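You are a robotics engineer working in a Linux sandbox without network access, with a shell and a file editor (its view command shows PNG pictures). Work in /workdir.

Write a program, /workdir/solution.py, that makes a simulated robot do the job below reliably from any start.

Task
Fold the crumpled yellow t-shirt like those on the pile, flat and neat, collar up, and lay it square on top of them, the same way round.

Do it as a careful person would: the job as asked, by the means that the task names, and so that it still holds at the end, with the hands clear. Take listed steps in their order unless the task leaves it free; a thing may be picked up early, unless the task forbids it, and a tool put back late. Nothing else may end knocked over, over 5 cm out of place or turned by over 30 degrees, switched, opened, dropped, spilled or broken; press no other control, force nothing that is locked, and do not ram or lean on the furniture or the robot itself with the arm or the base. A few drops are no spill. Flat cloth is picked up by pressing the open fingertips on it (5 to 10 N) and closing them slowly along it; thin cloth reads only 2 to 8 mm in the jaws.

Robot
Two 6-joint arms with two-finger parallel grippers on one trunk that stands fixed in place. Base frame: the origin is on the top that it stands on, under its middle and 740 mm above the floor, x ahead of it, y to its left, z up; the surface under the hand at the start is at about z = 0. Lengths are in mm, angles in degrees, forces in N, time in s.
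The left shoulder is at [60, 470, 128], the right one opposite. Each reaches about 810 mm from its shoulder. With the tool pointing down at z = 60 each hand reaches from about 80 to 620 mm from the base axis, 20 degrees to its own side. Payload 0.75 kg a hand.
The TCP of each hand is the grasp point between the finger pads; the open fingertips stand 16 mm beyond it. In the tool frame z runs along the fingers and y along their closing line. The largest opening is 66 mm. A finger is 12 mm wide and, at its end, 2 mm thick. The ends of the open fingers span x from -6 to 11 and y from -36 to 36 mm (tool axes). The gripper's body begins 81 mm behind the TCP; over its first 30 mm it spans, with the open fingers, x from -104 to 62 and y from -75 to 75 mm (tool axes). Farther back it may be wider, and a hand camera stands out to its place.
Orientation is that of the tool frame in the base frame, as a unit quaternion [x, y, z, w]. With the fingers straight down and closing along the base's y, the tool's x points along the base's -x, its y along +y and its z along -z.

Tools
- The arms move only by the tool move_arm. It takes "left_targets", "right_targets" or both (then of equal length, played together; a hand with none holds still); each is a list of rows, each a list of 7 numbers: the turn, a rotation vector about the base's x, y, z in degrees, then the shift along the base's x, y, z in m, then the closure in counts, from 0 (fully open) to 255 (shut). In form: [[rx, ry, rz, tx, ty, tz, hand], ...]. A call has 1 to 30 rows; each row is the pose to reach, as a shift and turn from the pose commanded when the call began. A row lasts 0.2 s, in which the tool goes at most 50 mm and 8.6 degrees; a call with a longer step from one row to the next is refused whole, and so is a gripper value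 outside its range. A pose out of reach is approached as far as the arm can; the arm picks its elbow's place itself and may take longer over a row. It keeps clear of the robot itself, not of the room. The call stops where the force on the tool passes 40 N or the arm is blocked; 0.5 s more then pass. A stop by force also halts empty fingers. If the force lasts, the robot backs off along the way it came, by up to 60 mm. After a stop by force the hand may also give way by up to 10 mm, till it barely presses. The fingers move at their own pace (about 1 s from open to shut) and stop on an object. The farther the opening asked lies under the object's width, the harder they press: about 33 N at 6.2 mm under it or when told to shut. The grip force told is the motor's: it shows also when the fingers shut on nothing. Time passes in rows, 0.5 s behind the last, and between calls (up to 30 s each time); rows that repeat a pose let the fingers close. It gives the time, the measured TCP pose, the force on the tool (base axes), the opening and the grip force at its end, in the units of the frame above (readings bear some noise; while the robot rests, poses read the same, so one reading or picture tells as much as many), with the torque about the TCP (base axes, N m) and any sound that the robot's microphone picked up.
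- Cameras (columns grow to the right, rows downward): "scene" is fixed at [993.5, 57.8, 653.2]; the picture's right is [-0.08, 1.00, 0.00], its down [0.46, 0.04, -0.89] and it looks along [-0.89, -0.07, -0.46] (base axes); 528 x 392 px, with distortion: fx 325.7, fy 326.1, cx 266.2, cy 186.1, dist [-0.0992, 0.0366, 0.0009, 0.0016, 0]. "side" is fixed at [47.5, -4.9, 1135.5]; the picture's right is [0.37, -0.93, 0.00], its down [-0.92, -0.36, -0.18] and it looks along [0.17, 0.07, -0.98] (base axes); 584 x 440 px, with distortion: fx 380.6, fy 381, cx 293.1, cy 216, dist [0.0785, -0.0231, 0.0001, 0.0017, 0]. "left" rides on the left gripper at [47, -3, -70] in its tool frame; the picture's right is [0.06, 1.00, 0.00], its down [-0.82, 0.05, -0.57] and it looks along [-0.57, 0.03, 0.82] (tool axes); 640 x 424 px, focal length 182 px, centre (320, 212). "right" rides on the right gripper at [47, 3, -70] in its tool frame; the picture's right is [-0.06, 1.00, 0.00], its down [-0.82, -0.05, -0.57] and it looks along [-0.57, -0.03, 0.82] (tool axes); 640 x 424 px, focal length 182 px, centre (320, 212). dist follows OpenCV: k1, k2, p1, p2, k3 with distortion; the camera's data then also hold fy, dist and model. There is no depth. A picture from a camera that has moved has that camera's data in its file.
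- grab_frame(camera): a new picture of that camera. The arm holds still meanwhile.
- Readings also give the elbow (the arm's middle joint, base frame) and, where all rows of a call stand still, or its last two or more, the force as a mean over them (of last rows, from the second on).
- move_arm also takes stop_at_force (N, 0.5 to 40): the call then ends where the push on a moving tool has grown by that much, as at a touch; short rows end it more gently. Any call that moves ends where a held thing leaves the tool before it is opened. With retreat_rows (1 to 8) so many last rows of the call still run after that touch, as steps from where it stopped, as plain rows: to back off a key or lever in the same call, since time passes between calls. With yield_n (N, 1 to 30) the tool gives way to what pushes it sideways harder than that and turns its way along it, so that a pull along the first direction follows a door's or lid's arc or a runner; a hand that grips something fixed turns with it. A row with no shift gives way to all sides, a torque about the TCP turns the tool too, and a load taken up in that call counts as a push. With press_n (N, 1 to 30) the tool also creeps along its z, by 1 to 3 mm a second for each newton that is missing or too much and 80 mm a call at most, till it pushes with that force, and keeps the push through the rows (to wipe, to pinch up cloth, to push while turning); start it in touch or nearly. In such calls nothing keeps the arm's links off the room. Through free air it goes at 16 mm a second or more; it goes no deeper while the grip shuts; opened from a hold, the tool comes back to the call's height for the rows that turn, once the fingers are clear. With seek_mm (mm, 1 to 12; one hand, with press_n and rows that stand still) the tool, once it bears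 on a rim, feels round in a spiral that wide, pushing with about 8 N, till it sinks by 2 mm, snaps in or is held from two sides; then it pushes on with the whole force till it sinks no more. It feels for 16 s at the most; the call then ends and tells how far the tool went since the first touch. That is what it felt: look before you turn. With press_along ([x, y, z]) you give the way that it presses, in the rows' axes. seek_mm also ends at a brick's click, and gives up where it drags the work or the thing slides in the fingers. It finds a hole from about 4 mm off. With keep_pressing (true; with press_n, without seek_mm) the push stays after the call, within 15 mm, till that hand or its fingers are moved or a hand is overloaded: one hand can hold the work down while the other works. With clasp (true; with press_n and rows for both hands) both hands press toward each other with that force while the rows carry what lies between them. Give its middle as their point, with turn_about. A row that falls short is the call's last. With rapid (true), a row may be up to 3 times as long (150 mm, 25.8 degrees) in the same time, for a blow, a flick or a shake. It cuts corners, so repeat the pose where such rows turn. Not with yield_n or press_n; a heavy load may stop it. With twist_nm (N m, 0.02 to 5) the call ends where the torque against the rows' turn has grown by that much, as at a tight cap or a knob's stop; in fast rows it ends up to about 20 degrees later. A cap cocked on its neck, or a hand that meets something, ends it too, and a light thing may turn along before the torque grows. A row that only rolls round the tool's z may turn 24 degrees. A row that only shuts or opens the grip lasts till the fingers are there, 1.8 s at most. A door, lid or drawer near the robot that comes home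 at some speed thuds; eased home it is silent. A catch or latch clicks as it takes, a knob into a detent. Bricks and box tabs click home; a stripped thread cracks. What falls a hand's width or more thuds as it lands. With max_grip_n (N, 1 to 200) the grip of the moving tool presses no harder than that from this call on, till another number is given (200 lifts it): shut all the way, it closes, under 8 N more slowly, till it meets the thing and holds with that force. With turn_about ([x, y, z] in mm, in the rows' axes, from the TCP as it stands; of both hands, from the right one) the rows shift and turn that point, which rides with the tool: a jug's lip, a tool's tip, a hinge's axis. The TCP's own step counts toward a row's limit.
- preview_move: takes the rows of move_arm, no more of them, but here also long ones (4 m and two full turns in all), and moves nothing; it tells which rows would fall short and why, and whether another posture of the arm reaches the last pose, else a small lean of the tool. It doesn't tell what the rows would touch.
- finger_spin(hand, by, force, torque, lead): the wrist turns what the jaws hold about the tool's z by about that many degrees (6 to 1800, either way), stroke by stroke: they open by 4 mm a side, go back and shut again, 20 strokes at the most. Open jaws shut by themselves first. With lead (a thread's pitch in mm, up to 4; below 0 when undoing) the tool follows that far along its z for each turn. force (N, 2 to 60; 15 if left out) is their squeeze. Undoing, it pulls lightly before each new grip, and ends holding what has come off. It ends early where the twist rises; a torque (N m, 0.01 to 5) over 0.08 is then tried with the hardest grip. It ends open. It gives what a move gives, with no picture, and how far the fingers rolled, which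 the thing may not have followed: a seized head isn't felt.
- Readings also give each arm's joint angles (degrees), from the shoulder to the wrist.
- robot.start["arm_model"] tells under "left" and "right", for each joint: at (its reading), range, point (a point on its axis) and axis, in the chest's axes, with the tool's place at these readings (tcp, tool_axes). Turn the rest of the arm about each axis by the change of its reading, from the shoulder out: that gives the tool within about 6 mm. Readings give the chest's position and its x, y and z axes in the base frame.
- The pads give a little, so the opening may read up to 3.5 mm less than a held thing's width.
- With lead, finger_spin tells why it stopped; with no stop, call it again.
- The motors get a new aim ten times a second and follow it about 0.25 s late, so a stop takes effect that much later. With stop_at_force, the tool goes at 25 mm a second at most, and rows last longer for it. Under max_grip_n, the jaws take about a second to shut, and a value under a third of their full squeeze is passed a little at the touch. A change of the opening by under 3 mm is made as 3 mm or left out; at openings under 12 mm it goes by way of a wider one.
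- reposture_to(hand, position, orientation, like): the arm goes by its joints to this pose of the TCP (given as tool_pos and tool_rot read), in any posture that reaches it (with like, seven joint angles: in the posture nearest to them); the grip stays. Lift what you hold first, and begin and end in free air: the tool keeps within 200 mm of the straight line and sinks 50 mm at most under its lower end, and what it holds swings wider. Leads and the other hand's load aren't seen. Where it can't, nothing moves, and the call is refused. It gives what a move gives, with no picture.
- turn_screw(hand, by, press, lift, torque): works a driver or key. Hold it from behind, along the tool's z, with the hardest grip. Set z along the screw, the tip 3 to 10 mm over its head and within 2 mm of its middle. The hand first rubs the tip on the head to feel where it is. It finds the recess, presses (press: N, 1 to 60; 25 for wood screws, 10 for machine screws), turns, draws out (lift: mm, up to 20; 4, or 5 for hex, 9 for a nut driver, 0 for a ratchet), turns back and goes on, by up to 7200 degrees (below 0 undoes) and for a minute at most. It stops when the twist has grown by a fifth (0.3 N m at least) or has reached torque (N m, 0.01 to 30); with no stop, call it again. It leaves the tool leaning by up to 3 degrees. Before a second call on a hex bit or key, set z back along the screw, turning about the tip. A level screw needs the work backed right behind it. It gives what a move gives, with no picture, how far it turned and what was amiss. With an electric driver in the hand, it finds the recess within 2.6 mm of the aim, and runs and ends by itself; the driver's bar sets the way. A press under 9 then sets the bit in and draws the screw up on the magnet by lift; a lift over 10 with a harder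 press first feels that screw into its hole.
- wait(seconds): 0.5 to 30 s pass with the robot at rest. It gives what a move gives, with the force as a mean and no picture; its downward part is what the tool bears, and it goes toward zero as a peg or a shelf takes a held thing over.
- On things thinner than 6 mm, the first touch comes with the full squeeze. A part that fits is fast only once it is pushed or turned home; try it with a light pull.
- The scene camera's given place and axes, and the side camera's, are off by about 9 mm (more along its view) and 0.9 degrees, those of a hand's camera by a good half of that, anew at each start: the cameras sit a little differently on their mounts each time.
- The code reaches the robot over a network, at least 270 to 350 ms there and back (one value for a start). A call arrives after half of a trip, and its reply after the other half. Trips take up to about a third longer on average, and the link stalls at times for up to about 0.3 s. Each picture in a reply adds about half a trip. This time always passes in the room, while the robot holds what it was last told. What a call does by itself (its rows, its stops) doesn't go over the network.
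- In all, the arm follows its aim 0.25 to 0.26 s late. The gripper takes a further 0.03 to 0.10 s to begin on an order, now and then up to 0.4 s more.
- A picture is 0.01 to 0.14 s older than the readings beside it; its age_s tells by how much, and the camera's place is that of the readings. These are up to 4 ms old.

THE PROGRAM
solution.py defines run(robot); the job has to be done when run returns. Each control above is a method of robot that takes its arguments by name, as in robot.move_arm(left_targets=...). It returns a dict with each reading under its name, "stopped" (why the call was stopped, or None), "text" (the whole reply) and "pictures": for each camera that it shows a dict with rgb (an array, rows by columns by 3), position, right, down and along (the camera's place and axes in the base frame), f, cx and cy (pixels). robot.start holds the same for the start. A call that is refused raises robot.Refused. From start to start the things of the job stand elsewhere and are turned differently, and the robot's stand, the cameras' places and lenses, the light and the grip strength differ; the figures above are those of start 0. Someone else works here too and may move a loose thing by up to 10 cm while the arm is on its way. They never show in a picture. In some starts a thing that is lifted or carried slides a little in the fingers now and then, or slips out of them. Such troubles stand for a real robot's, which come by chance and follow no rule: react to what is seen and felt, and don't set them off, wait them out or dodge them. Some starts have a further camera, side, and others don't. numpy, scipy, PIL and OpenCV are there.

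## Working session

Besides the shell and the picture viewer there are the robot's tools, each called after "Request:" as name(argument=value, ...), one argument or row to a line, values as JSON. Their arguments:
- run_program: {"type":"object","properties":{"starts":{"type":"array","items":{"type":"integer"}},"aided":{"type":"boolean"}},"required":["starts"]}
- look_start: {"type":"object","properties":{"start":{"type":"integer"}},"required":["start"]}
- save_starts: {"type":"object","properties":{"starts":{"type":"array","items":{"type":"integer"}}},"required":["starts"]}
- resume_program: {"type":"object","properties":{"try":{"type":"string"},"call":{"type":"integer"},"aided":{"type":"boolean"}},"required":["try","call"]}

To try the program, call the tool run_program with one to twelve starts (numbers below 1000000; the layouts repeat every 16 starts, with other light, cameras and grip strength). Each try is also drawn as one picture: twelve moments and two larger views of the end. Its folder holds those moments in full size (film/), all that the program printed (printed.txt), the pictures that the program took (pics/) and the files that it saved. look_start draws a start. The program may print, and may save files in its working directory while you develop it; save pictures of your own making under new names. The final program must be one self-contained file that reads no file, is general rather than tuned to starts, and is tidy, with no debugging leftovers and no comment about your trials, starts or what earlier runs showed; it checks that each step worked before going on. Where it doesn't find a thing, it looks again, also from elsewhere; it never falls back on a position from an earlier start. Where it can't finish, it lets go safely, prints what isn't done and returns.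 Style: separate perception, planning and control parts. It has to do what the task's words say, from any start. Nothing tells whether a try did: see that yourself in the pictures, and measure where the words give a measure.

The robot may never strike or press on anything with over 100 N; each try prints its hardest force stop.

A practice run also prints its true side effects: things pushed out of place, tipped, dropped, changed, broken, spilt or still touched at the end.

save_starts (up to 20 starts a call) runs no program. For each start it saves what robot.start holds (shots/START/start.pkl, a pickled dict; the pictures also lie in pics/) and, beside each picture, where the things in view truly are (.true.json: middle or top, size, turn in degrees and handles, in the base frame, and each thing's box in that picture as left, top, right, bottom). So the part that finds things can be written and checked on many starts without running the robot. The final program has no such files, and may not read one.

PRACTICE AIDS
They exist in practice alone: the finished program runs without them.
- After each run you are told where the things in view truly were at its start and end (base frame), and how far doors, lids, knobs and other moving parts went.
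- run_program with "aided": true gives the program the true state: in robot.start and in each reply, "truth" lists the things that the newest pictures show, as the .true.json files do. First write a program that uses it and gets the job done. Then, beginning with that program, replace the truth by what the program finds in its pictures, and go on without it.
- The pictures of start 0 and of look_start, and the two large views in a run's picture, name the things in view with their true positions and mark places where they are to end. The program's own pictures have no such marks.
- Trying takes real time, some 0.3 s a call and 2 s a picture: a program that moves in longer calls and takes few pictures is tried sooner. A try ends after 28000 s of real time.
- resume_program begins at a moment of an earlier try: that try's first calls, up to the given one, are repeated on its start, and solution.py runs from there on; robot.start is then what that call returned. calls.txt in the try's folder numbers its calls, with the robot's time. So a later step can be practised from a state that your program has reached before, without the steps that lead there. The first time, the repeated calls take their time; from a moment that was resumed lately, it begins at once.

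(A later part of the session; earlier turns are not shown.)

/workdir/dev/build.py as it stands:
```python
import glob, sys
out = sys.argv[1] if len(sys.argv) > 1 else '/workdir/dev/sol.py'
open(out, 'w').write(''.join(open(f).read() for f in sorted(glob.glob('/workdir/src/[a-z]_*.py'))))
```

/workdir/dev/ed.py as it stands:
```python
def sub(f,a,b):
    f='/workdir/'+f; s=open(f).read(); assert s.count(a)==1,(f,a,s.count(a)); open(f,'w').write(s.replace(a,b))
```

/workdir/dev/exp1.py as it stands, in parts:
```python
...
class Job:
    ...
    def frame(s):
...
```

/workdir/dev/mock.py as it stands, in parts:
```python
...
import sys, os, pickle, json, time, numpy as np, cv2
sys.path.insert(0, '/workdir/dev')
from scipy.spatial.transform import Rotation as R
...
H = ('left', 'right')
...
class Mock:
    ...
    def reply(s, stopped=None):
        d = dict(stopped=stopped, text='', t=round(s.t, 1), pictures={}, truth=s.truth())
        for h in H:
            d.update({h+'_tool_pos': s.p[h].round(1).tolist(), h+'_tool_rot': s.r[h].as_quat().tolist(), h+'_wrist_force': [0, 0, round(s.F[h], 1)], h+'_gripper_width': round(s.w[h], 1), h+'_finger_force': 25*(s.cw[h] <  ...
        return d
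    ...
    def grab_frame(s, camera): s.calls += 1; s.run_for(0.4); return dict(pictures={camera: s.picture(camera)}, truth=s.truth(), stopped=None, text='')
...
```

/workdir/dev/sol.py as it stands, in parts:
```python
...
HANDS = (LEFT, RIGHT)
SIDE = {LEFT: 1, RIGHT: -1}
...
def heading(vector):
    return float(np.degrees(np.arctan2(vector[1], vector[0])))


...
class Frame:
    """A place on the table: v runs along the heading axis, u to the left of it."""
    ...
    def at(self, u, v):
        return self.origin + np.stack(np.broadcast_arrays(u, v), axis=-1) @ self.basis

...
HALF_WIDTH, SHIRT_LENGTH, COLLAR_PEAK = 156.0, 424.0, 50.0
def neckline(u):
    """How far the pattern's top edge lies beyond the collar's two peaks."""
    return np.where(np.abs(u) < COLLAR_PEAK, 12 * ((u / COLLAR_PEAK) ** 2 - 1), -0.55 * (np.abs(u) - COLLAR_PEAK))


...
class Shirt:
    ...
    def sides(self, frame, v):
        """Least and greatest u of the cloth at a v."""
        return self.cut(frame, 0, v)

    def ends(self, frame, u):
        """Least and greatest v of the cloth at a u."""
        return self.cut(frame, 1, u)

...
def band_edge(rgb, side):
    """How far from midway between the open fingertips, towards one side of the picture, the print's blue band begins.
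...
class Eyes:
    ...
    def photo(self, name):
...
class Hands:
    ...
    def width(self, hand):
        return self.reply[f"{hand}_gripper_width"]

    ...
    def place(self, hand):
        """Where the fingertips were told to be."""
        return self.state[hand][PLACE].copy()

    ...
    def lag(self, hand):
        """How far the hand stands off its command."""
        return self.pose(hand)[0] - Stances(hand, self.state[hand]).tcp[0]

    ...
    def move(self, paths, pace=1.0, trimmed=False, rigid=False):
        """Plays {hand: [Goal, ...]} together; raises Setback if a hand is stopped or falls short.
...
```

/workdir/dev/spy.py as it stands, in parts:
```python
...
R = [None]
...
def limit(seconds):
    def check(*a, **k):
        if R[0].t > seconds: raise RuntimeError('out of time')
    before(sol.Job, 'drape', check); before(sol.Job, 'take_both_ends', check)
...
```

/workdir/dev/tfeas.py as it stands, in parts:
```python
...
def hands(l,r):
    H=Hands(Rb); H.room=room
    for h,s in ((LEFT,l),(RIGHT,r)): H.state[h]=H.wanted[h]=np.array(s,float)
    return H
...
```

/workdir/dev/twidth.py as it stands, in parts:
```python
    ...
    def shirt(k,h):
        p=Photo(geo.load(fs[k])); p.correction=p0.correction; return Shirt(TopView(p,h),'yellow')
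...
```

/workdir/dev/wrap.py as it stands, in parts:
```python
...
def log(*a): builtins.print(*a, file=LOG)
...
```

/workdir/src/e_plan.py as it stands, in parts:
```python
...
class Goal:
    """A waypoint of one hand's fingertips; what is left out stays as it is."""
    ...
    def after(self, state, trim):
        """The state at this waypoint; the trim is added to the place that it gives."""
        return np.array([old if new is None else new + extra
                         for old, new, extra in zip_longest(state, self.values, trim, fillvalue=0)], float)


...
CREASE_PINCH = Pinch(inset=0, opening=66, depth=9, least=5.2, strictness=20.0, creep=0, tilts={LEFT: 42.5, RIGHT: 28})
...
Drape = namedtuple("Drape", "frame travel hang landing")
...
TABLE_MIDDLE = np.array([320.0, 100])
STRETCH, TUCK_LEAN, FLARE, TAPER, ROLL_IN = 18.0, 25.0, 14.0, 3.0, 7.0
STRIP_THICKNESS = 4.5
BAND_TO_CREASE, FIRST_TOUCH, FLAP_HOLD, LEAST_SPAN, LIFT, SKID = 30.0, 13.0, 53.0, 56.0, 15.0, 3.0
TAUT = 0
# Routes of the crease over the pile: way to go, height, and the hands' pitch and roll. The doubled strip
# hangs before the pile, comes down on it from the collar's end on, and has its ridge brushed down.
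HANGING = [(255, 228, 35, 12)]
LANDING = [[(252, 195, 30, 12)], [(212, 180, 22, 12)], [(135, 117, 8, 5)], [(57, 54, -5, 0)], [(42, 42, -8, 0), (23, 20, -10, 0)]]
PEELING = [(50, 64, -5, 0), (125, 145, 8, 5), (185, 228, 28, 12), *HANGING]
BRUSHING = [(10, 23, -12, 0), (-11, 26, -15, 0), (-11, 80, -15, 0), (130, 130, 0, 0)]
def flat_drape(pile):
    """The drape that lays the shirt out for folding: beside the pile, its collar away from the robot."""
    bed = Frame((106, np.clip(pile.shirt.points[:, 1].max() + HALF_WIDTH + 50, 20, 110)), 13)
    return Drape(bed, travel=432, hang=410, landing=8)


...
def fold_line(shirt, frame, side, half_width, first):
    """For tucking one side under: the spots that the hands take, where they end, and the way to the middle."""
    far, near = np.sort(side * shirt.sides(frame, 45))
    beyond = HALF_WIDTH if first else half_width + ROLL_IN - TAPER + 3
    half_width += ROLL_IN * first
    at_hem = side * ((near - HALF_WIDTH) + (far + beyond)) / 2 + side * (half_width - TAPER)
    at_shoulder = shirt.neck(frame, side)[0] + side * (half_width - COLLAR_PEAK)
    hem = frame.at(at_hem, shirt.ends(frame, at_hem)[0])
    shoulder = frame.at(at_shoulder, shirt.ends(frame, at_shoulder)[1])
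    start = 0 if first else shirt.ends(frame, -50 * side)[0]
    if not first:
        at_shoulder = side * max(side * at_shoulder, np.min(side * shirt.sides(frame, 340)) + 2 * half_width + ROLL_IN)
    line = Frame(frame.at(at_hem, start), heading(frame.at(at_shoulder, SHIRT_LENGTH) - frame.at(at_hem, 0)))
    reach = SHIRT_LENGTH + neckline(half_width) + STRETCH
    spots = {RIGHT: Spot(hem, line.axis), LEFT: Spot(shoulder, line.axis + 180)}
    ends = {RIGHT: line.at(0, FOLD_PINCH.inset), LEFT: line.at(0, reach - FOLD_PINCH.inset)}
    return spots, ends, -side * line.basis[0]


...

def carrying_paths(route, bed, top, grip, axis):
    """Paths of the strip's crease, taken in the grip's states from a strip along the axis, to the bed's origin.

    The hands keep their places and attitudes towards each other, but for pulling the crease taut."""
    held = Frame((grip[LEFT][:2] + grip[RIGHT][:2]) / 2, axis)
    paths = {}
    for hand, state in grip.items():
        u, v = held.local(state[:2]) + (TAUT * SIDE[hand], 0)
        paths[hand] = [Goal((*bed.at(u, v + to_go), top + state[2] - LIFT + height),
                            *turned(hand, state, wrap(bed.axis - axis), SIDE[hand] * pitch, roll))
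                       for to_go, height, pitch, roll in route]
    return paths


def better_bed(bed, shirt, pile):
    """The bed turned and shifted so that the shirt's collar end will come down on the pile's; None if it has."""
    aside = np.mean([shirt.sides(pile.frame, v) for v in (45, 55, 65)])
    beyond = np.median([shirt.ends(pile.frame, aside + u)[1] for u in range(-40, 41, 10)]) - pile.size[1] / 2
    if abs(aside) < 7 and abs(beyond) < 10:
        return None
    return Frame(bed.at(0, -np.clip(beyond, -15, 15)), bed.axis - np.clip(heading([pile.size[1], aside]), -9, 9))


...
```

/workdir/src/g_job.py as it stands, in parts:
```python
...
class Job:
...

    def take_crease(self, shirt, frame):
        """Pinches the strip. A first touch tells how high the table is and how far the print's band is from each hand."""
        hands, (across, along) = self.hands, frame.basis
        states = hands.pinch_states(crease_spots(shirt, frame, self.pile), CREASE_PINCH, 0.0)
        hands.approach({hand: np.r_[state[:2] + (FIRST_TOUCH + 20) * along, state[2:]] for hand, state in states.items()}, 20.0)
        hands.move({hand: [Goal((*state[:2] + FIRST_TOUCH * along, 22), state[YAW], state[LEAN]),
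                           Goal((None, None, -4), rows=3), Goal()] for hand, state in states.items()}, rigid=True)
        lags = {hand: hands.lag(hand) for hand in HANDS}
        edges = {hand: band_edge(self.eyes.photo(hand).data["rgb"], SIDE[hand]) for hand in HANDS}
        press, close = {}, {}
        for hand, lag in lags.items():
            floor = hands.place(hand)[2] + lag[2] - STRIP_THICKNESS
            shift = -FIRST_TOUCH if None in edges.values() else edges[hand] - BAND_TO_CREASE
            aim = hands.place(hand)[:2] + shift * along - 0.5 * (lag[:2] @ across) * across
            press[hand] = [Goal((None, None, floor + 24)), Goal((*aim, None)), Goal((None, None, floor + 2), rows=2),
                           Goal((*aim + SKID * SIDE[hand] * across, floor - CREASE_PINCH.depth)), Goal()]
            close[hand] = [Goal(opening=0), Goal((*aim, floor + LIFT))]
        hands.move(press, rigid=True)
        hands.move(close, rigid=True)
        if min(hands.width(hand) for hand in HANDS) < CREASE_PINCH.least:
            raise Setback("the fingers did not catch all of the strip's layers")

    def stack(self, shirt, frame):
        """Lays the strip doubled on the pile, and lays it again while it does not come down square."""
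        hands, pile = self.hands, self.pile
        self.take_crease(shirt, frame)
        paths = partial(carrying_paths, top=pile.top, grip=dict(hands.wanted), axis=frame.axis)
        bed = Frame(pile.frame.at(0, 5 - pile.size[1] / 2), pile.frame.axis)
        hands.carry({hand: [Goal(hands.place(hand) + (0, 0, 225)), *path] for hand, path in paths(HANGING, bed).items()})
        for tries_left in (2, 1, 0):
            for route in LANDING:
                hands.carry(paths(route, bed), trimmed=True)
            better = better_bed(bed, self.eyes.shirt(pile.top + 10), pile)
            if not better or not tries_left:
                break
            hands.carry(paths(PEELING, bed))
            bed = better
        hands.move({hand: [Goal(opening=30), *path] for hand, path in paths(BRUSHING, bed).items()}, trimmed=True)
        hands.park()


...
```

```bash
cd /workdir; cp -r src dev/old/src19; cat > /tmp/e20.py <<'EOF'
import sys; sys.path.insert(0,'/workdir/dev')
from ed import sub
P='src/e_plan.py'; J='src/g_job.py'
sub(P,"STRETCH, TUCK_LEAN, FLARE, TAPER, ROLL_IN = 18.0, 25.0, 14.0, 3.0, 7.0","STRETCH, TUCK_LEAN, FLARE, TAPER, ROLL_IN = 18.0, 25.0, 18.0, 3.0, 7.0")
sub(P,"""BAND_TO_CREASE, FIRST_TOUCH, FLAP_HOLD, LEAST_SPAN, LIFT, SKID = 30.0, 13.0, 53.0, 56.0, 15.0, 3.0
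TAUT = 0
""","""BAND_TO_CREASE, FIRST_TOUCH, FLAP_HOLD, LEAST_SPAN, LIFT, TAUT = 29.0, 13.0, 53.0, 56.0, 15.0, 3.0
""")
sub(P,"""HANGING = [(255, 228, 35, 12)]
LANDING = [[(252, 195, 30, 12)], [(212, 180, 22, 12)], [(135, 117, 8, 5)], [(57, 54, -5, 0)], [(42, 42, -8, 0), (23, 20, -10, 0)]]
PEELING = [(50, 64, -5, 0), (125, 145, 8, 5), (185, 228, 28, 12), *HANGING]""",
"""HANGING = [(255, 228, 35, 7)]
LANDING = [[(252, 195, 30, 7)], [(212, 180, 22, 7)], [(135, 117, 8, 3)], [(57, 54, -5, 0)], [(42, 42, -8, 0), (23, 20, -10, 0)]]
PEELING = [(50, 64, -5, 0), (125, 145, 8, 3), (185, 228, 28, 7), *HANGING]""")
sub(P,"""    bed = Frame((106, np.clip(pile.shirt.points[:, 1].max() + HALF_WIDTH + 50, 20, 110)), 13)
    return Drape(bed, travel=432, hang=410, landing=8)""",
"""    hem = np.array([106, np.clip(pile.shirt.points[:, 1].max() + HALF_WIDTH + 50, 20, 110)])
    return Drape(Frame(hem, heading((527, 135) - hem)), travel=432, hang=410, landing=8)""")
a=open('/workdir/'+P).read(); i=a.index("    far, near = np.sort(side * shirt.sides(frame, 45))"); j=a.index("    reach = SHIRT_LENGTH + neckline")
sub(P,a[i:j],"""    far, near = np.sort(side * shirt.sides(frame, 45))
    neck = side * shirt.neck(frame, side)[0] - COLLAR_PEAK
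    if first:
        at_hem, start = (near + far) / 2 + half_width + ROLL_IN - TAPER, 0
        at_shoulder = shoulder_end = neck + half_width + ROLL_IN
    else:
        at_hem, start = near - HALF_WIDTH + half_width - TAPER, shirt.ends(frame, -50 * side)[0]
        wanted = np.min(side * shirt.sides(frame, 340)) + 2 * half_width + ROLL_IN
        at_shoulder = np.clip(wanted, neck + half_width - 4, neck + half_width + 10)
        shoulder_end = max(at_shoulder, wanted)
    hem = frame.at(side * at_hem, shirt.ends(frame, side * at_hem)[0])
    shoulder = frame.at(side * at_shoulder, shirt.ends(frame, side * at_shoulder)[1])
    along = frame.at(side * shoulder_end, SHIRT_LENGTH) - frame.at(side * at_hem, 0)
    line = Frame(frame.at(side * at_hem, start), heading(along))
""")
sub(P,"neckline(half_width) + STRETCH","neckline(half_width + ROLL_IN * first) + STRETCH")
sub(P,"""    if abs(aside) < 7 and abs(beyond) < 10:
        return None
    return Frame(bed.at(0, -np.clip(beyond, -15, 15)), bed.axis - np.clip(heading([pile.size[1], aside]), -9, 9))""",
"""    if abs(aside) < 9 and abs(beyond) < 11:
        return None
    return Frame(bed.at(0, -0.8 * np.clip(beyond, -18, 18)), bed.axis - 0.8 * np.clip(heading([pile.size[1], aside]), -9, 9))""")
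a=open('/workdir/'+J).read(); i=a.index("        lags = {hand: hands.lag(hand) for hand in HANDS}"); j=a.index("        if min(hands.width(hand) for hand in HANDS) < CREASE")
sub(J,a[i:j],"""        floors = {hand: hands.place(hand)[2] + hands.lag(hand)[2] - STRIP_THICKNESS for hand in HANDS}
        aims = {hand: hands.place(hand)[:2] - 0.5 * (hands.lag(hand)[:2] @ across) * across for hand in HANDS}
        shifts = self.shifts_to_crease() or dict.fromkeys(HANDS, -FIRST_TOUCH)
        for _ in range(3):
            aims = {hand: aim + shifts[hand] * along for hand, aim in aims.items()}
            hands.move({hand: pressing_path(aim, floors[hand], SIDE[hand] * across) for hand, aim in aims.items()}, rigid=True)
            shifts = self.shifts_to_crease()
            if not shifts or min(shifts.values()) > -9:
                break
        hands.move({hand: [Goal(opening=0), Goal((None, None, floor + LIFT))] for hand, floor in floors.items()}, rigid=True)
""")
sub(J,"""    def take_crease(self, shirt, frame):""","""    def shifts_to_crease(self):
        \"\"\"How far along the strip each hand is from the crease, going by the print's band; None if that does not show.\"\"\"
        edges = {hand: band_edge(self.eyes.photo(hand).data["rgb"], SIDE[hand]) for hand in HANDS}
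        return None if None in edges.values() else {hand: edge - BAND_TO_CREASE for hand, edge in edges.items()}

    def take_crease(self, shirt, frame):""")
sub(P,"""def carrying_paths(route""","""def pressing_path(aim, floor, outward):
    \"\"\"A hand that rests on the strip lifts clear, comes down at the aim and smooths the cloth outward as it presses.\"\"\"
    return [Goal((None, None, floor + 32), rows=2), Goal(), Goal((*aim, None)), Goal(), Goal((None, None, floor + 2), rows=2),
            Goal((*aim + TAUT * outward, floor - CREASE_PINCH.depth)), Goal()]


def carrying_paths(route""")
sub(J,"pile.frame.at(0, 5 - pile.size[1] / 2), pile.frame.axis)","pile.frame.at(0, 6 - pile.size[1] / 2), pile.frame.axis + 1.5)")
EOF
python3 /tmp/e20.py && python3 dev/build.py && cat > dev/v20.py <<'EOF'
import sys; sys.path.insert(0, '/workdir/dev')
from spy import *
limit(125)
sol.STRICT_ATTEMPTS, sol.LENIENT_ATTEMPTS = 0, 1
sol.CREASE_PINCH = CREASE_PINCH._replace(least=1)
def pics(*names):
    for n in names: R[0].grab_frame(camera=n)
def tell(n, H):
    out = []
    for h in HANDS: out += ['|', H.state[h][:6], 'lag', H.lag(h), 'F', np.array(H.reply[h+'_wrist_force']), H.width(h)]
    log(n, *out)
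def moved(r, H, paths, *a, **k):
    who = sys._getframe(2).f_code.co_name
    if who == 'take_crease': tell(who.upper(), H)
    if who == 'stack': tell('BRUSH', H)
def carried(r, H, paths, *a, **k):
    if sys._getframe(2).f_code.co_name == 'stack': tell('CARRY', H)
after(sol.Hands, 'move', moved)
after(sol.Hands, 'carry', carried)
after(sol, 'band_edge', lambda r, *a: log('EDGE', r and round(r, 1)))
def bedded(r, bed, shirt, pile):
    aside = np.mean([shirt.sides(pile.frame, v) for v in (45, 55, 65)])
    beyond = np.median([shirt.ends(pile.frame, aside + u)[1] for u in range(-40, 41, 10)]) - pile.size[1] / 2
    log('BED', bed.origin, round(bed.axis, 1), 'aside %.1f beyond %.1f' % (aside, beyond), 'sides', *[shirt.sides(pile.frame, v) for v in (20, 55, 80)], 'next', r and (r.origin, round(r.axis, 1)))
after(sol, 'better_bed', bedded)
after(sol.Job, 'stack', lambda *a: pics('scene'))
EOF
time python3 dev/mock.py 16 dev/v20.py "flat=(330,100,10,True)" | tail -5; grep -v "  #" mock/m_start16/log.txt | cut -c1-220
```

```text
MOCK overstretch 38
MOCK overstretch 37
MOCK overstretch 37
The shirt lies folded on the pile.
mock 16 sim 127 real 81
LOOK carry_out area 1392
PILE red [ 133. -254.] 1.5 [178. 217.] 62
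LOOK spread area 1391
PINCH left [113. 199.] (8, 30, 3, 0.7, 1.0, 10, {'left': 0, 'right': 0}) dev -5 lean [0. 0.] held 3.0 at [113. 199.  15.]
LOOK take_both_ends area 665
PINCH right [245.  65.] (12, 34, 3, 0.7, 0.6, 10, {'left': 0, 'right': 0}) dev 5 lean [0. 0.] held 3.0 at [245.  65.  15.]
LOOK open_out area 884
PINCH left [225. 212.] (12, 34, 3, 0.7, 0.6, 10, {'left': 0, 'right': 0}) dev -5 lean [0. 0.] held 3.0 at [225. 212.  15.]
LOOK open_out area 1122
PINCH left [180. 237.] (0, 34, 5, 0.7, 0.2, 6, {'left': 0, 'right': 0}) dev -25 lean [0. 0.] held 3.5 at [180. 237.  15.]
PINCH right [197. -47.] (0, 34, 5, 0.7, 0.2, 6, {'left': 0, 'right': 0}) dev 25 lean [0. 0.] held 3.5 at [197. -47.  15.]
LOOK spread area 1365
FLAT [92. 36.] 11 W [-155.  155.] [-155.  155.] neck [ -2. 422.] u [-225.   -2.] [226. 419.]
FOLD -1 80 spots [-84.  -0.] [-83. 402.] ends [-84.  20.] [-83. 402.]
PINCH right [127. -43.] (20, 44, 5, 2.6, 2.0, 0, {'left': 0, 'right': 0}) dev 5 lean [0. 0.] held 3.5 at [127. -43.  15.]
PINCH left [482.  27.] (20, 44, 5, 2.6, 2.0, 0, {'left': 0, 'right': 0}) dev -10 lean [12.  0.] held 4.0 at [482.  27.  15.]
LOOK tuck area 1053
FOLD 1 80 spots [50.  5.] [ 60. 408.] ends [50. 28.] [ 59. 413.]
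PINCH right [107.  90.] (20, 44, 5, 2.6, 2.0, 0, {'left': 0, 'right': 0}) dev 5 lean [0. 0.] held 3.5 at [107.  90.  15.]
PINCH left [461. 168.] (20, 44, 5, 2.6, 2.0, 0, {'left': 0, 'right': 0}) dev -5 lean [0. 0.] held 4.5 at [461. 168.  15.]
LOOK tuck area 698
STRIP [115.  30.] 10 [-81.  84.] [-85.  84.] [-86.  84.] [-86.  86.] [-83.  87.] neck [ 16. 420.] []
PILE red [ 133. -254.] 1.6 [177. 216.] 64
TAKE_CREASE | [314.  97.  -4. -80.   8. -43.] lag [ 0. -0.  8.] F [ 0.  0. 16.] 66.0 | [325.  35.  -4. 100.  -6.  31.] lag [0. 0. 7.] F [ 0.  0. 14.] 66.0
EDGE None
EDGE None
TAKE_CREASE | [301.  98.  -9. -80.   8. -43.] lag [-0.  0. 14.] F [ 0.  0. 27.] 66.0 | [313.  30. -10. 100.  -6.  31.] lag [-0. -0. 14.] F [ 0.  0. 29.] 66.0
EDGE None
EDGE None
TAKE_CREASE | [301.  98.  15. -80.   8. -43.] lag [-0.  0. -0.] F [0 0 0] 9.0 | [313.  30.  14. 100.  -6.  31.] lag [-0. -0. -0.] F [0 0 0] 9.5
CARRY | [ 284. -205.  292. -104.   28.  -57.] lag [ 0.  1. -0.] F [0 0 0] 9.0 | [ 288. -280.  291.  106.   27.   43.] lag [ 0.  1. -0.] F [0 0 0] 9.5
CARRY | [ 281. -206.  259. -101.   24.  -52.] lag [0. 0. 0.] F [0 0 0] 9.0 | [ 285. -281.  258.  104.   23.   42.] lag [ 0. -0.  0.] F [0 0 0] 9.5
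CARRY | [ 241. -208.  243.  -98.   19.  -51.] lag [ 1. -0.  0.] F [0 0 0] 9.0 | [ 245. -282.  242.  101.   16.   41.] lag [ 1. -0.  0.] F [0 0 0] 9.5
CARRY | [ 163. -212.  181.  -90.    9.  -47.] lag [0. 0. 0.] F [0 0 0] 9.0 | [ 167. -287.  180.   96.    5.   35.] lag [0. 0. 0.] F [0 0 0] 9.5
CARRY | [  85. -216.  117.  -85.   -2.  -44.] lag [0. 0. 0.] F [0 0 0] 9.0 | [  89. -291.  116.   92.   -6.   27.] lag [ 0. -0.  0.] F [0 0 0] 9.5
CARRY | [  51. -218.   83.  -83.  -11.  -45.] lag [0. 0. 0.] F [0 0 0] 9.0 | [  56. -293.   82.   90.  -11.   27.] lag [ 0. -0.  0.] F [0 0 0] 9.5
LOOK stack area 225
BED [  31. -256.] 3.1 aside -4.6 beyond 1.3 sides [-84.  54.] [-83.  73.] [-84.  70.] next None
BRUSH | [ 158. -212.  193.  -87.    2.  -44.] lag [-1. -0. -0.] F [0 0 0] 30.0 | [ 162. -287.  192.   93.   -2.   32.] lag [-1. -0. -0.] F [0 0 0] 30.0
PILE yellow [ 135. -258.] -2.7 [170. 232.] 78
RESULT [-5.  2.] -4 [170. 232.] 0.92 neck [ 14. 122.] rise 14 []
ATTEMPT []
END []
real	1m21.587s
user	1m21.369s
sys	0m0.497s
```

```bash
cd /workdir; cp dev/v20.py solution.py
```

```text
(no output)
```

Request:
run_program(
  starts=[16,29,18,19,20,21,22,23,24,25,26,27],
  aided=true,
)

```text
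start 16: the program ran to its end; ended at 149 s after 65 calls; force stops 0; side effects: none; picture: runs/020_start16/film.png
truly, at the start (base frame, mm): yellow t-shirt middle [162.0, 74.0, 22.0], its own corners (two of the hem, then the upper outer ends) [[109.0, 58.0, 3.0], [167.0, 79.0, 2.0], [186.0, 8.0, 1.0], [135.0, 194.0, 2.0]], the middle of its top edge [213.0, 102.0, 2.0], 22% lying open; flat washing basket middle [485.0, -390.0, 38.0], turned 0.0 degrees; folded red t-shirt middle [135.0, -251.0, 52.0], turned -90.0 degrees; folded white t-shirt middle [143.0, -245.0, 31.0], turned -89.0 degrees; orange middle [575.0, -170.0, 35.0], turned -90.0 degrees; folded teal t-shirt middle [135.0, -253.0, 10.0], turned -91.0 degrees; mug middle [565.0, 590.0, 48.0], turned 110.0 degrees
truly, at the end (base frame, mm): yellow t-shirt middle [120.0, -255.0, 78.0], its own corners (two of the hem, then the upper outer ends) [[190.0, -248.0, 82.0], [215.0, -282.0, 70.0], [150.0, -244.0, 82.0], [169.0, -309.0, 80.0]], the middle of its top edge [229.0, -260.0, 64.0], 25% lying open; flat washing basket middle [485.0, -390.0, 38.0], turned 0.0 degrees; mug middle [565.0, 590.0, 48.0], turned 110.0 degrees; folded red t-shirt middle [135.0, -251.0, 52.0], turned -90.0 degrees; folded white t-shirt middle [143.0, -245.0, 31.0], turned -89.0 degrees; folded teal t-shirt middle [135.0, -253.0, 10.0], turned -91.0 degrees
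The shirt lies folded on the pile.

start 29: the program ran to its end; ended at 176 s after 77 calls; force stops 0; side effects: none; picture: runs/020_start29/film.png
truly, at the start (base frame, mm): yellow t-shirt middle [133.0, 158.0, 22.0], its own corners (two of the hem, then the upper outer ends) [[86.0, 128.0, 3.0], [136.0, 164.0, 2.0], [174.0, 101.0, 1.0], [74.0, 266.0, 2.0]], the middle of its top edge [174.0, 199.0, 2.0], 22% lying open; flat washing basket middle [485.0, -390.0, 38.0], turned 0.0 degrees; folded red t-shirt middle [135.0, -251.0, 52.0], turned -90.0 degrees; folded white t-shirt middle [143.0, -245.0, 31.0], turned -89.0 degrees; orange middle [575.0, -170.0, 35.0], turned -90.0 degrees; mug middle [565.0, 590.0, 48.0], turned 110.0 degrees; folded teal t-shirt middle [135.0, -253.0, 10.0], turned -91.0 degrees
truly, at the end (base frame, mm): yellow t-shirt middle [122.0, -255.0, 76.0], its own corners (two of the hem, then the upper outer ends) [[214.0, -238.0, 82.0], [235.0, -308.0, 67.0], [157.0, -225.0, 71.0], [192.0, -265.0, 79.0]], the middle of its top edge [231.0, -256.0, 78.0], 27% lying open; flat washing basket middle [485.0, -390.0, 38.0], turned 0.0 degrees; mug middle [565.0, 590.0, 48.0], turned 110.0 degrees; folded red t-shirt middle [135.0, -251.0, 52.0], turned -90.0 degrees; folded white t-shirt middle [143.0, -245.0, 31.0], turned -89.0 degrees; folded teal t-shirt middle [135.0, -253.0, 10.0], turned -91.0 degrees
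The shirt lies folded on the pile.

start 18: the program ran to its end; ended at 122 s after 46 calls; force stops 0; side effects: none; picture: runs/020_start18/film.png
truly, at the start (base frame, mm): yellow t-shirt middle [161.0, 77.0, 22.0], its own corners (two of the hem, then the upper outer ends) [[105.0, 74.0, 3.0], [167.0, 81.0, 2.0], [168.0, 7.0, 1.0], [162.0, 200.0, 2.0]], the middle of its top edge [216.0, 93.0, 2.0], 22% lying open; flat washing basket middle [485.0, -390.0, 38.0], turned 0.0 degrees; folded red t-shirt middle [135.0, -251.0, 52.0], turned -90.0 degrees; folded white t-shirt middle [143.0, -245.0, 31.0], turned -89.0 degrees; orange middle [575.0, -170.0, 35.0], turned -90.0 degrees; folded teal t-shirt middle [135.0, -253.0, 10.0], turned -91.0 degrees
truly, at the end (base frame, mm): yellow t-shirt middle [331.0, 89.0, 12.0], its own corners (two of the hem, then the upper outer ends) [[103.0, 46.0, 11.0], [123.0, 47.0, 2.0], [422.0, 196.0, 1.0], [420.0, 112.0, 17.0]], the middle of its top edge [530.0, 139.0, 18.0], 41% lying open; flat washing basket middle [485.0, -390.0, 38.0], turned 0.0 degrees; mug middle [565.0, 590.0, 48.0], turned 110.0 degrees; folded red t-shirt middle [135.0, -251.0, 52.0], turned -90.0 degrees; folded white t-shirt middle [143.0, -245.0, 31.0], turned -89.0 degrees; folded teal t-shirt middle [135.0, -253.0, 10.0], turned -91.0 degrees
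Not done: the shirt is not folded and stacked; the collar does not show at the shirt's far end

start 19: the program ran to its end; ended at 177 s after 79 calls; force stops 0; side effects: none; picture: runs/020_start19/film.png
truly, at the start (base frame, mm): yellow t-shirt middle [145.0, 144.0, 22.0], its own corners (two of the hem, then the upper outer ends) [[89.0, 143.0, 3.0], [151.0, 148.0, 2.0], [150.0, 74.0, 1.0], [150.0, 267.0, 2.0]], the middle of its top edge [201.0, 158.0, 2.0], 22% lying open; flat washing basket middle [485.0, -390.0, 38.0], turned 0.0 degrees; folded red t-shirt middle [135.0, -251.0, 52.0], turned -90.0 degrees; folded white t-shirt middle [143.0, -245.0, 31.0], turned -89.0 degrees; orange middle [575.0, -170.0, 35.0], turned -90.0 degrees; folded teal t-shirt middle [135.0, -253.0, 10.0], turned -91.0 degrees; mug middle [565.0, 590.0, 48.0], turned 110.0 degrees
truly, at the end (base frame, mm): yellow t-shirt middle [130.0, -248.0, 77.0], its own corners (two of the hem, then the upper outer ends) [[225.0, -217.0, 66.0], [231.0, -287.0, 65.0], [156.0, -186.0, 79.0], [211.0, -262.0, 74.0]], the middle of its top edge [238.0, -271.0, 64.0], 27% lying open; flat washing basket middle [485.0, -390.0, 38.0], turned 0.0 degrees; mug middle [565.0, 590.0, 48.0], turned 110.0 degrees; folded red t-shirt middle [135.0, -251.0, 52.0], turned -90.0 degrees; folded white t-shirt middle [143.0, -245.0, 31.0], turned -89.0 degrees; folded teal t-shirt middle [135.0, -253.0, 10.0], turned -91.0 degrees
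Not done: the collar is not in the middle

start 20: the program ran to its end; ended at 145 s after 65 calls; force stops 0; side effects: none; picture: runs/020_start20/film.png
truly, at the start (base frame, mm): yellow t-shirt middle [217.0, 75.0, 22.0], its own corners (two of the hem, then the upper outer ends) [[162.0, 74.0, 3.0], [224.0, 79.0, 2.0], [223.0, 5.0, 1.0], [224.0, 198.0, 2.0]], the middle of its top edge [274.0, 89.0, 2.0], 22% lying open; flat washing basket middle [485.0, -390.0, 38.0], turned 0.0 degrees; folded red t-shirt middle [135.0, -251.0, 52.0], turned -90.0 degrees; folded white t-shirt middle [143.0, -245.0, 31.0], turned -89.0 degrees; orange middle [575.0, -170.0, 35.0], turned -90.0 degrees; folded teal t-shirt middle [135.0, -253.0, 10.0], turned -91.0 degrees
truly, at the end (base frame, mm): yellow t-shirt middle [118.0, -258.0, 75.0], its own corners (two of the hem, then the upper outer ends) [[218.0, -239.0, 71.0], [215.0, -265.0, 73.0], [167.0, -201.0, 79.0], [157.0, -301.0, 79.0]], the middle of its top edge [225.0, -273.0, 72.0], 26% lying open; flat washing basket middle [485.0, -390.0, 38.0], turned 0.0 degrees; mug middle [565.0, 590.0, 48.0], turned 110.0 degrees; folded red t-shirt middle [135.0, -251.0, 52.0], turned -90.0 degrees; folded white t-shirt middle [143.0, -245.0, 31.0], turned -89.0 degrees; folded teal t-shirt middle [135.0, -253.0, 10.0], turned -91.0 degrees
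The shirt lies folded on the pile.

start 21: the program ran to its end; ended at 173 s after 73 calls; force stops 0; side effects: none; picture: runs/020_start21/film.png
truly, at the start (base frame, mm): yellow t-shirt middle [184.0, 84.0, 22.0], its own corners (two of the hem, then the upper outer ends) [[137.0, 54.0, 3.0], [187.0, 90.0, 2.0], [225.0, 27.0, 1.0], [125.0, 192.0, 2.0]], the middle of its top edge [225.0, 125.0, 2.0], 22% lying open; flat washing basket middle [485.0, -390.0, 38.0], turned 0.0 degrees; folded red t-shirt middle [135.0, -251.0, 52.0], turned -90.0 degrees; folded white t-shirt middle [143.0, -245.0, 31.0], turned -89.0 degrees; orange middle [575.0, -170.0, 35.0], turned -90.0 degrees; folded teal t-shirt middle [135.0, -253.0, 10.0], turned -91.0 degrees
truly, at the end (base frame, mm): yellow t-shirt middle [117.0, -259.0, 79.0], its own corners (two of the hem, then the upper outer ends) [[189.0, -207.0, 71.0], [220.0, -293.0, 69.0], [176.0, -242.0, 74.0], [180.0, -270.0, 84.0]], the middle of its top edge [234.0, -241.0, 64.0], 29% lying open; flat washing basket middle [485.0, -390.0, 38.0], turned 0.0 degrees; mug middle [565.0, 590.0, 48.0], turned 110.0 degrees; folded red t-shirt middle [135.0, -251.0, 52.0], turned -90.0 degrees; folded white t-shirt middle [143.0, -245.0, 31.0], turned -89.0 degrees; folded teal t-shirt middle [135.0, -253.0, 10.0], turned -91.0 degrees
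The shirt lies folded on the pile.

start 22: the program ran to its end; ended at 143 s after 65 calls; force stops 0; side effects: none; picture: runs/020_start22/film.png
truly, at the start (base frame, mm): yellow t-shirt middle [166.0, 82.0, 22.0], its own corners (two of the hem, then the upper outer ends) [[111.0, 82.0, 3.0], [172.0, 86.0, 2.0], [171.0, 12.0, 1.0], [174.0, 205.0, 2.0]], the middle of its top edge [223.0, 95.0, 2.0], 22% lying open; flat washing basket middle [485.0, -390.0, 38.0], turned 0.0 degrees; folded red t-shirt middle [135.0, -251.0, 52.0], turned -90.0 degrees; folded white t-shirt middle [143.0, -245.0, 31.0], turned -89.0 degrees; orange middle [575.0, -170.0, 35.0], turned -90.0 degrees; mug middle [565.0, 590.0, 48.0], turned 110.0 degrees; folded teal t-shirt middle [135.0, -253.0, 10.0], turned -91.0 degrees
truly, at the end (base frame, mm): yellow t-shirt middle [130.0, -254.0, 75.0], its own corners (two of the hem, then the upper outer ends) [[227.0, -214.0, 69.0], [234.0, -279.0, 67.0], [180.0, -207.0, 78.0], [186.0, -302.0, 78.0]], the middle of its top edge [236.0, -277.0, 69.0], 27% lying open; flat washing basket middle [485.0, -390.0, 38.0], turned 0.0 degrees; mug middle [565.0, 590.0, 48.0], turned 110.0 degrees; folded red t-shirt middle [135.0, -251.0, 52.0], turned -90.0 degrees; folded white t-shirt middle [143.0, -245.0, 31.0], turned -89.0 degrees; folded teal t-shirt middle [135.0, -253.0, 10.0], turned -91.0 degrees
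The shirt lies folded on the pile.

start 23: the program ran to its end; ended at 110 s after 42 calls; force stops 0; side effects: none; picture: runs/020_start23/film.png
truly, at the start (base frame, mm): yellow t-shirt middle [106.0, 149.0, 22.0], its own corners (two of the hem, then the upper outer ends) [[52.0, 139.0, 3.0], [112.0, 153.0, 2.0], [123.0, 81.0, 1.0], [92.0, 271.0, 2.0]], the middle of its top edge [159.0, 171.0, 2.0], 22% lying open; flat washing basket middle [485.0, -390.0, 38.0], turned 0.0 degrees; mug middle [565.0, 590.0, 48.0], turned 110.0 degrees; folded red t-shirt middle [135.0, -251.0, 52.0], turned -90.0 degrees; folded white t-shirt middle [143.0, -245.0, 31.0], turned -89.0 degrees; orange middle [575.0, -170.0, 35.0], turned -90.0 degrees; folded teal t-shirt middle [135.0, -253.0, 10.0], turned -91.0 degrees
truly, at the end (base frame, mm): yellow t-shirt middle [320.0, 75.0, 8.0], its own corners (two of the hem, then the upper outer ends) [[94.0, 35.0, 6.0], [97.0, 43.0, 1.0], [412.0, 170.0, 1.0], [435.0, 70.0, 11.0]], the middle of its top edge [514.0, 113.0, 2.0], 43% lying open; flat washing basket middle [485.0, -390.0, 38.0], turned 0.0 degrees; mug middle [565.0, 590.0, 48.0], turned 110.0 degrees; folded red t-shirt middle [135.0, -251.0, 52.0], turned -90.0 degrees; folded white t-shirt middle [143.0, -245.0, 31.0], turned -89.0 degrees; folded teal t-shirt middle [135.0, -253.0, 10.0], turned -91.0 degrees
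Not done: the shirt is not folded and stacked; the shirt is not where it was laid

start 24: the program ran to its end; ended at 165 s after 71 calls; force stops 0; side effects: none; picture: runs/020_start24/film.png
truly, at the start (base frame, mm): yellow t-shirt middle [178.0, 84.0, 22.0], its own corners (two of the hem, then the upper outer ends) [[140.0, 44.0, 3.0], [180.0, 91.0, 2.0], [232.0, 39.0, 1.0], [95.0, 175.0, 2.0]], the middle of its top edge [208.0, 134.0, 2.0], 22% lying open; flat washing basket middle [485.0, -390.0, 38.0], turned 0.0 degrees; folded red t-shirt middle [135.0, -251.0, 52.0], turned -90.0 degrees; folded white t-shirt middle [143.0, -245.0, 31.0], turned -89.0 degrees; orange middle [575.0, -170.0, 35.0], turned -90.0 degrees; folded teal t-shirt middle [135.0, -253.0, 10.0], turned -91.0 degrees; mug middle [565.0, 590.0, 48.0], turned 110.0 degrees
truly, at the end (base frame, mm): yellow t-shirt middle [124.0, -256.0, 77.0], its own corners (two of the hem, then the upper outer ends) [[219.0, -213.0, 65.0], [234.0, -303.0, 65.0], [175.0, -207.0, 83.0], [174.0, -279.0, 83.0]], the middle of its top edge [231.0, -256.0, 64.0], 26% lying open; flat washing basket middle [485.0, -390.0, 38.0], turned 0.0 degrees; mug middle [565.0, 590.0, 48.0], turned 110.0 degrees; folded red t-shirt middle [135.0, -251.0, 52.0], turned -90.0 degrees; folded white t-shirt middle [143.0, -245.0, 31.0], turned -89.0 degrees; folded teal t-shirt middle [135.0, -253.0, 10.0], turned -91.0 degrees
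The shirt lies folded on the pile.

start 25: the program ran to its end; ended at 151 s after 72 calls; force stops 0; side effects: none; picture: runs/020_start25/film.png
truly, at the start (base frame, mm): yellow t-shirt middle [158.0, 151.0, 22.0], its own corners (two of the hem, then the upper outer ends) [[105.0, 134.0, 3.0], [163.0, 156.0, 2.0], [182.0, 85.0, 1.0], [130.0, 270.0, 2.0]], the middle of its top edge [208.0, 179.0, 2.0], 22% lying open; flat washing basket middle [485.0, -390.0, 38.0], turned 0.0 degrees; mug middle [565.0, 590.0, 48.0], turned 110.0 degrees; folded red t-shirt middle [135.0, -251.0, 52.0], turned -90.0 degrees; folded white t-shirt middle [143.0, -245.0, 31.0], turned -89.0 degrees; orange middle [575.0, -170.0, 35.0], turned -90.0 degrees; folded teal t-shirt middle [135.0, -253.0, 10.0], turned -91.0 degrees
truly, at the end (base frame, mm): yellow t-shirt middle [127.0, -247.0, 76.0], its own corners (two of the hem, then the upper outer ends) [[245.0, -191.0, 66.0], [231.0, -278.0, 72.0], [174.0, -197.0, 79.0], [190.0, -284.0, 86.0]], the middle of its top edge [228.0, -259.0, 70.0], 26% lying open; flat washing basket middle [485.0, -390.0, 38.0], turned 0.0 degrees; mug middle [565.0, 590.0, 48.0], turned 110.0 degrees; folded red t-shirt middle [135.0, -251.0, 52.0], turned -90.0 degrees; folded white t-shirt middle [143.0, -245.0, 31.0], turned -89.0 degrees; folded teal t-shirt middle [135.0, -253.0, 10.0], turned -91.0 degrees
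The shirt lies folded on the pile.

start 26: the program ran to its end; ended at 147 s after 65 calls; force stops 0; side effects: none; picture: runs/020_start26/film.png
truly, at the start (base frame, mm): yellow t-shirt middle [180.0, 98.0, 22.0], its own corners (two of the hem, then the upper outer ends) [[125.0, 89.0, 3.0], [185.0, 102.0, 2.0], [195.0, 29.0, 1.0], [169.0, 220.0, 2.0]], the middle of its top edge [234.0, 119.0, 2.0], 22% lying open; flat washing basket middle [485.0, -390.0, 38.0], turned 0.0 degrees; mug middle [565.0, 590.0, 48.0], turned 110.0 degrees; folded red t-shirt middle [135.0, -251.0, 52.0], turned -90.0 degrees; folded white t-shirt middle [143.0, -245.0, 31.0], turned -89.0 degrees; orange middle [575.0, -170.0, 35.0], turned -90.0 degrees; folded teal t-shirt middle [135.0, -253.0, 10.0], turned -91.0 degrees
truly, at the end (base frame, mm): yellow t-shirt middle [118.0, -248.0, 77.0], its own corners (two of the hem, then the upper outer ends) [[202.0, -232.0, 88.0], [226.0, -300.0, 64.0], [161.0, -201.0, 77.0], [179.0, -273.0, 76.0]], the middle of its top edge [222.0, -259.0, 65.0], 26% lying open; flat washing basket middle [485.0, -390.0, 38.0], turned 0.0 degrees; mug middle [565.0, 590.0, 48.0], turned 110.0 degrees; folded red t-shirt middle [135.0, -251.0, 52.0], turned -90.0 degrees; folded white t-shirt middle [143.0, -245.0, 31.0], turned -89.0 degrees; folded teal t-shirt middle [135.0, -253.0, 10.0], turned -91.0 degrees
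The shirt lies folded on the pile.

start 27: the program ran to its end; ended at 205 s after 86 calls; force stops 0; side effects: none; picture: runs/020_start27/film.png
truly, at the start (base frame, mm): yellow t-shirt middle [204.0, 130.0, 22.0], its own corners (two of the hem, then the upper outer ends) [[151.0, 112.0, 3.0], [208.0, 135.0, 2.0], [229.0, 64.0, 1.0], [173.0, 249.0, 2.0]], the middle of its top edge [253.0, 159.0, 2.0], 22% lying open; folded red t-shirt middle [135.0, -251.0, 52.0], turned -90.0 degrees; folded white t-shirt middle [143.0, -245.0, 31.0], turned -89.0 degrees; mug middle [565.0, 590.0, 48.0], turned 110.0 degrees; folded teal t-shirt middle [135.0, -253.0, 10.0], turned -91.0 degrees; orange middle [575.0, -170.0, 35.0], turned -90.0 degrees
truly, at the end (base frame, mm): yellow t-shirt middle [118.0, -249.0, 75.0], its own corners (two of the hem, then the upper outer ends) [[218.0, -236.0, 71.0], [218.0, -267.0, 69.0], [185.0, -203.0, 80.0], [180.0, -287.0, 76.0]], the middle of its top edge [228.0, -240.0, 68.0], 26% lying open; flat washing basket middle [485.0, -390.0, 38.0], turned 0.0 degrees; mug middle [565.0, 590.0, 48.0], turned 110.0 degrees; folded red t-shirt middle [135.0, -251.0, 52.0], turned -90.0 degrees; folded white t-shirt middle [143.0, -245.0, 31.0], turned -89.0 degrees; folded teal t-shirt middle [135.0, -253.0, 10.0], turned -91.0 degrees
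The shirt lies folded on the pile.
```

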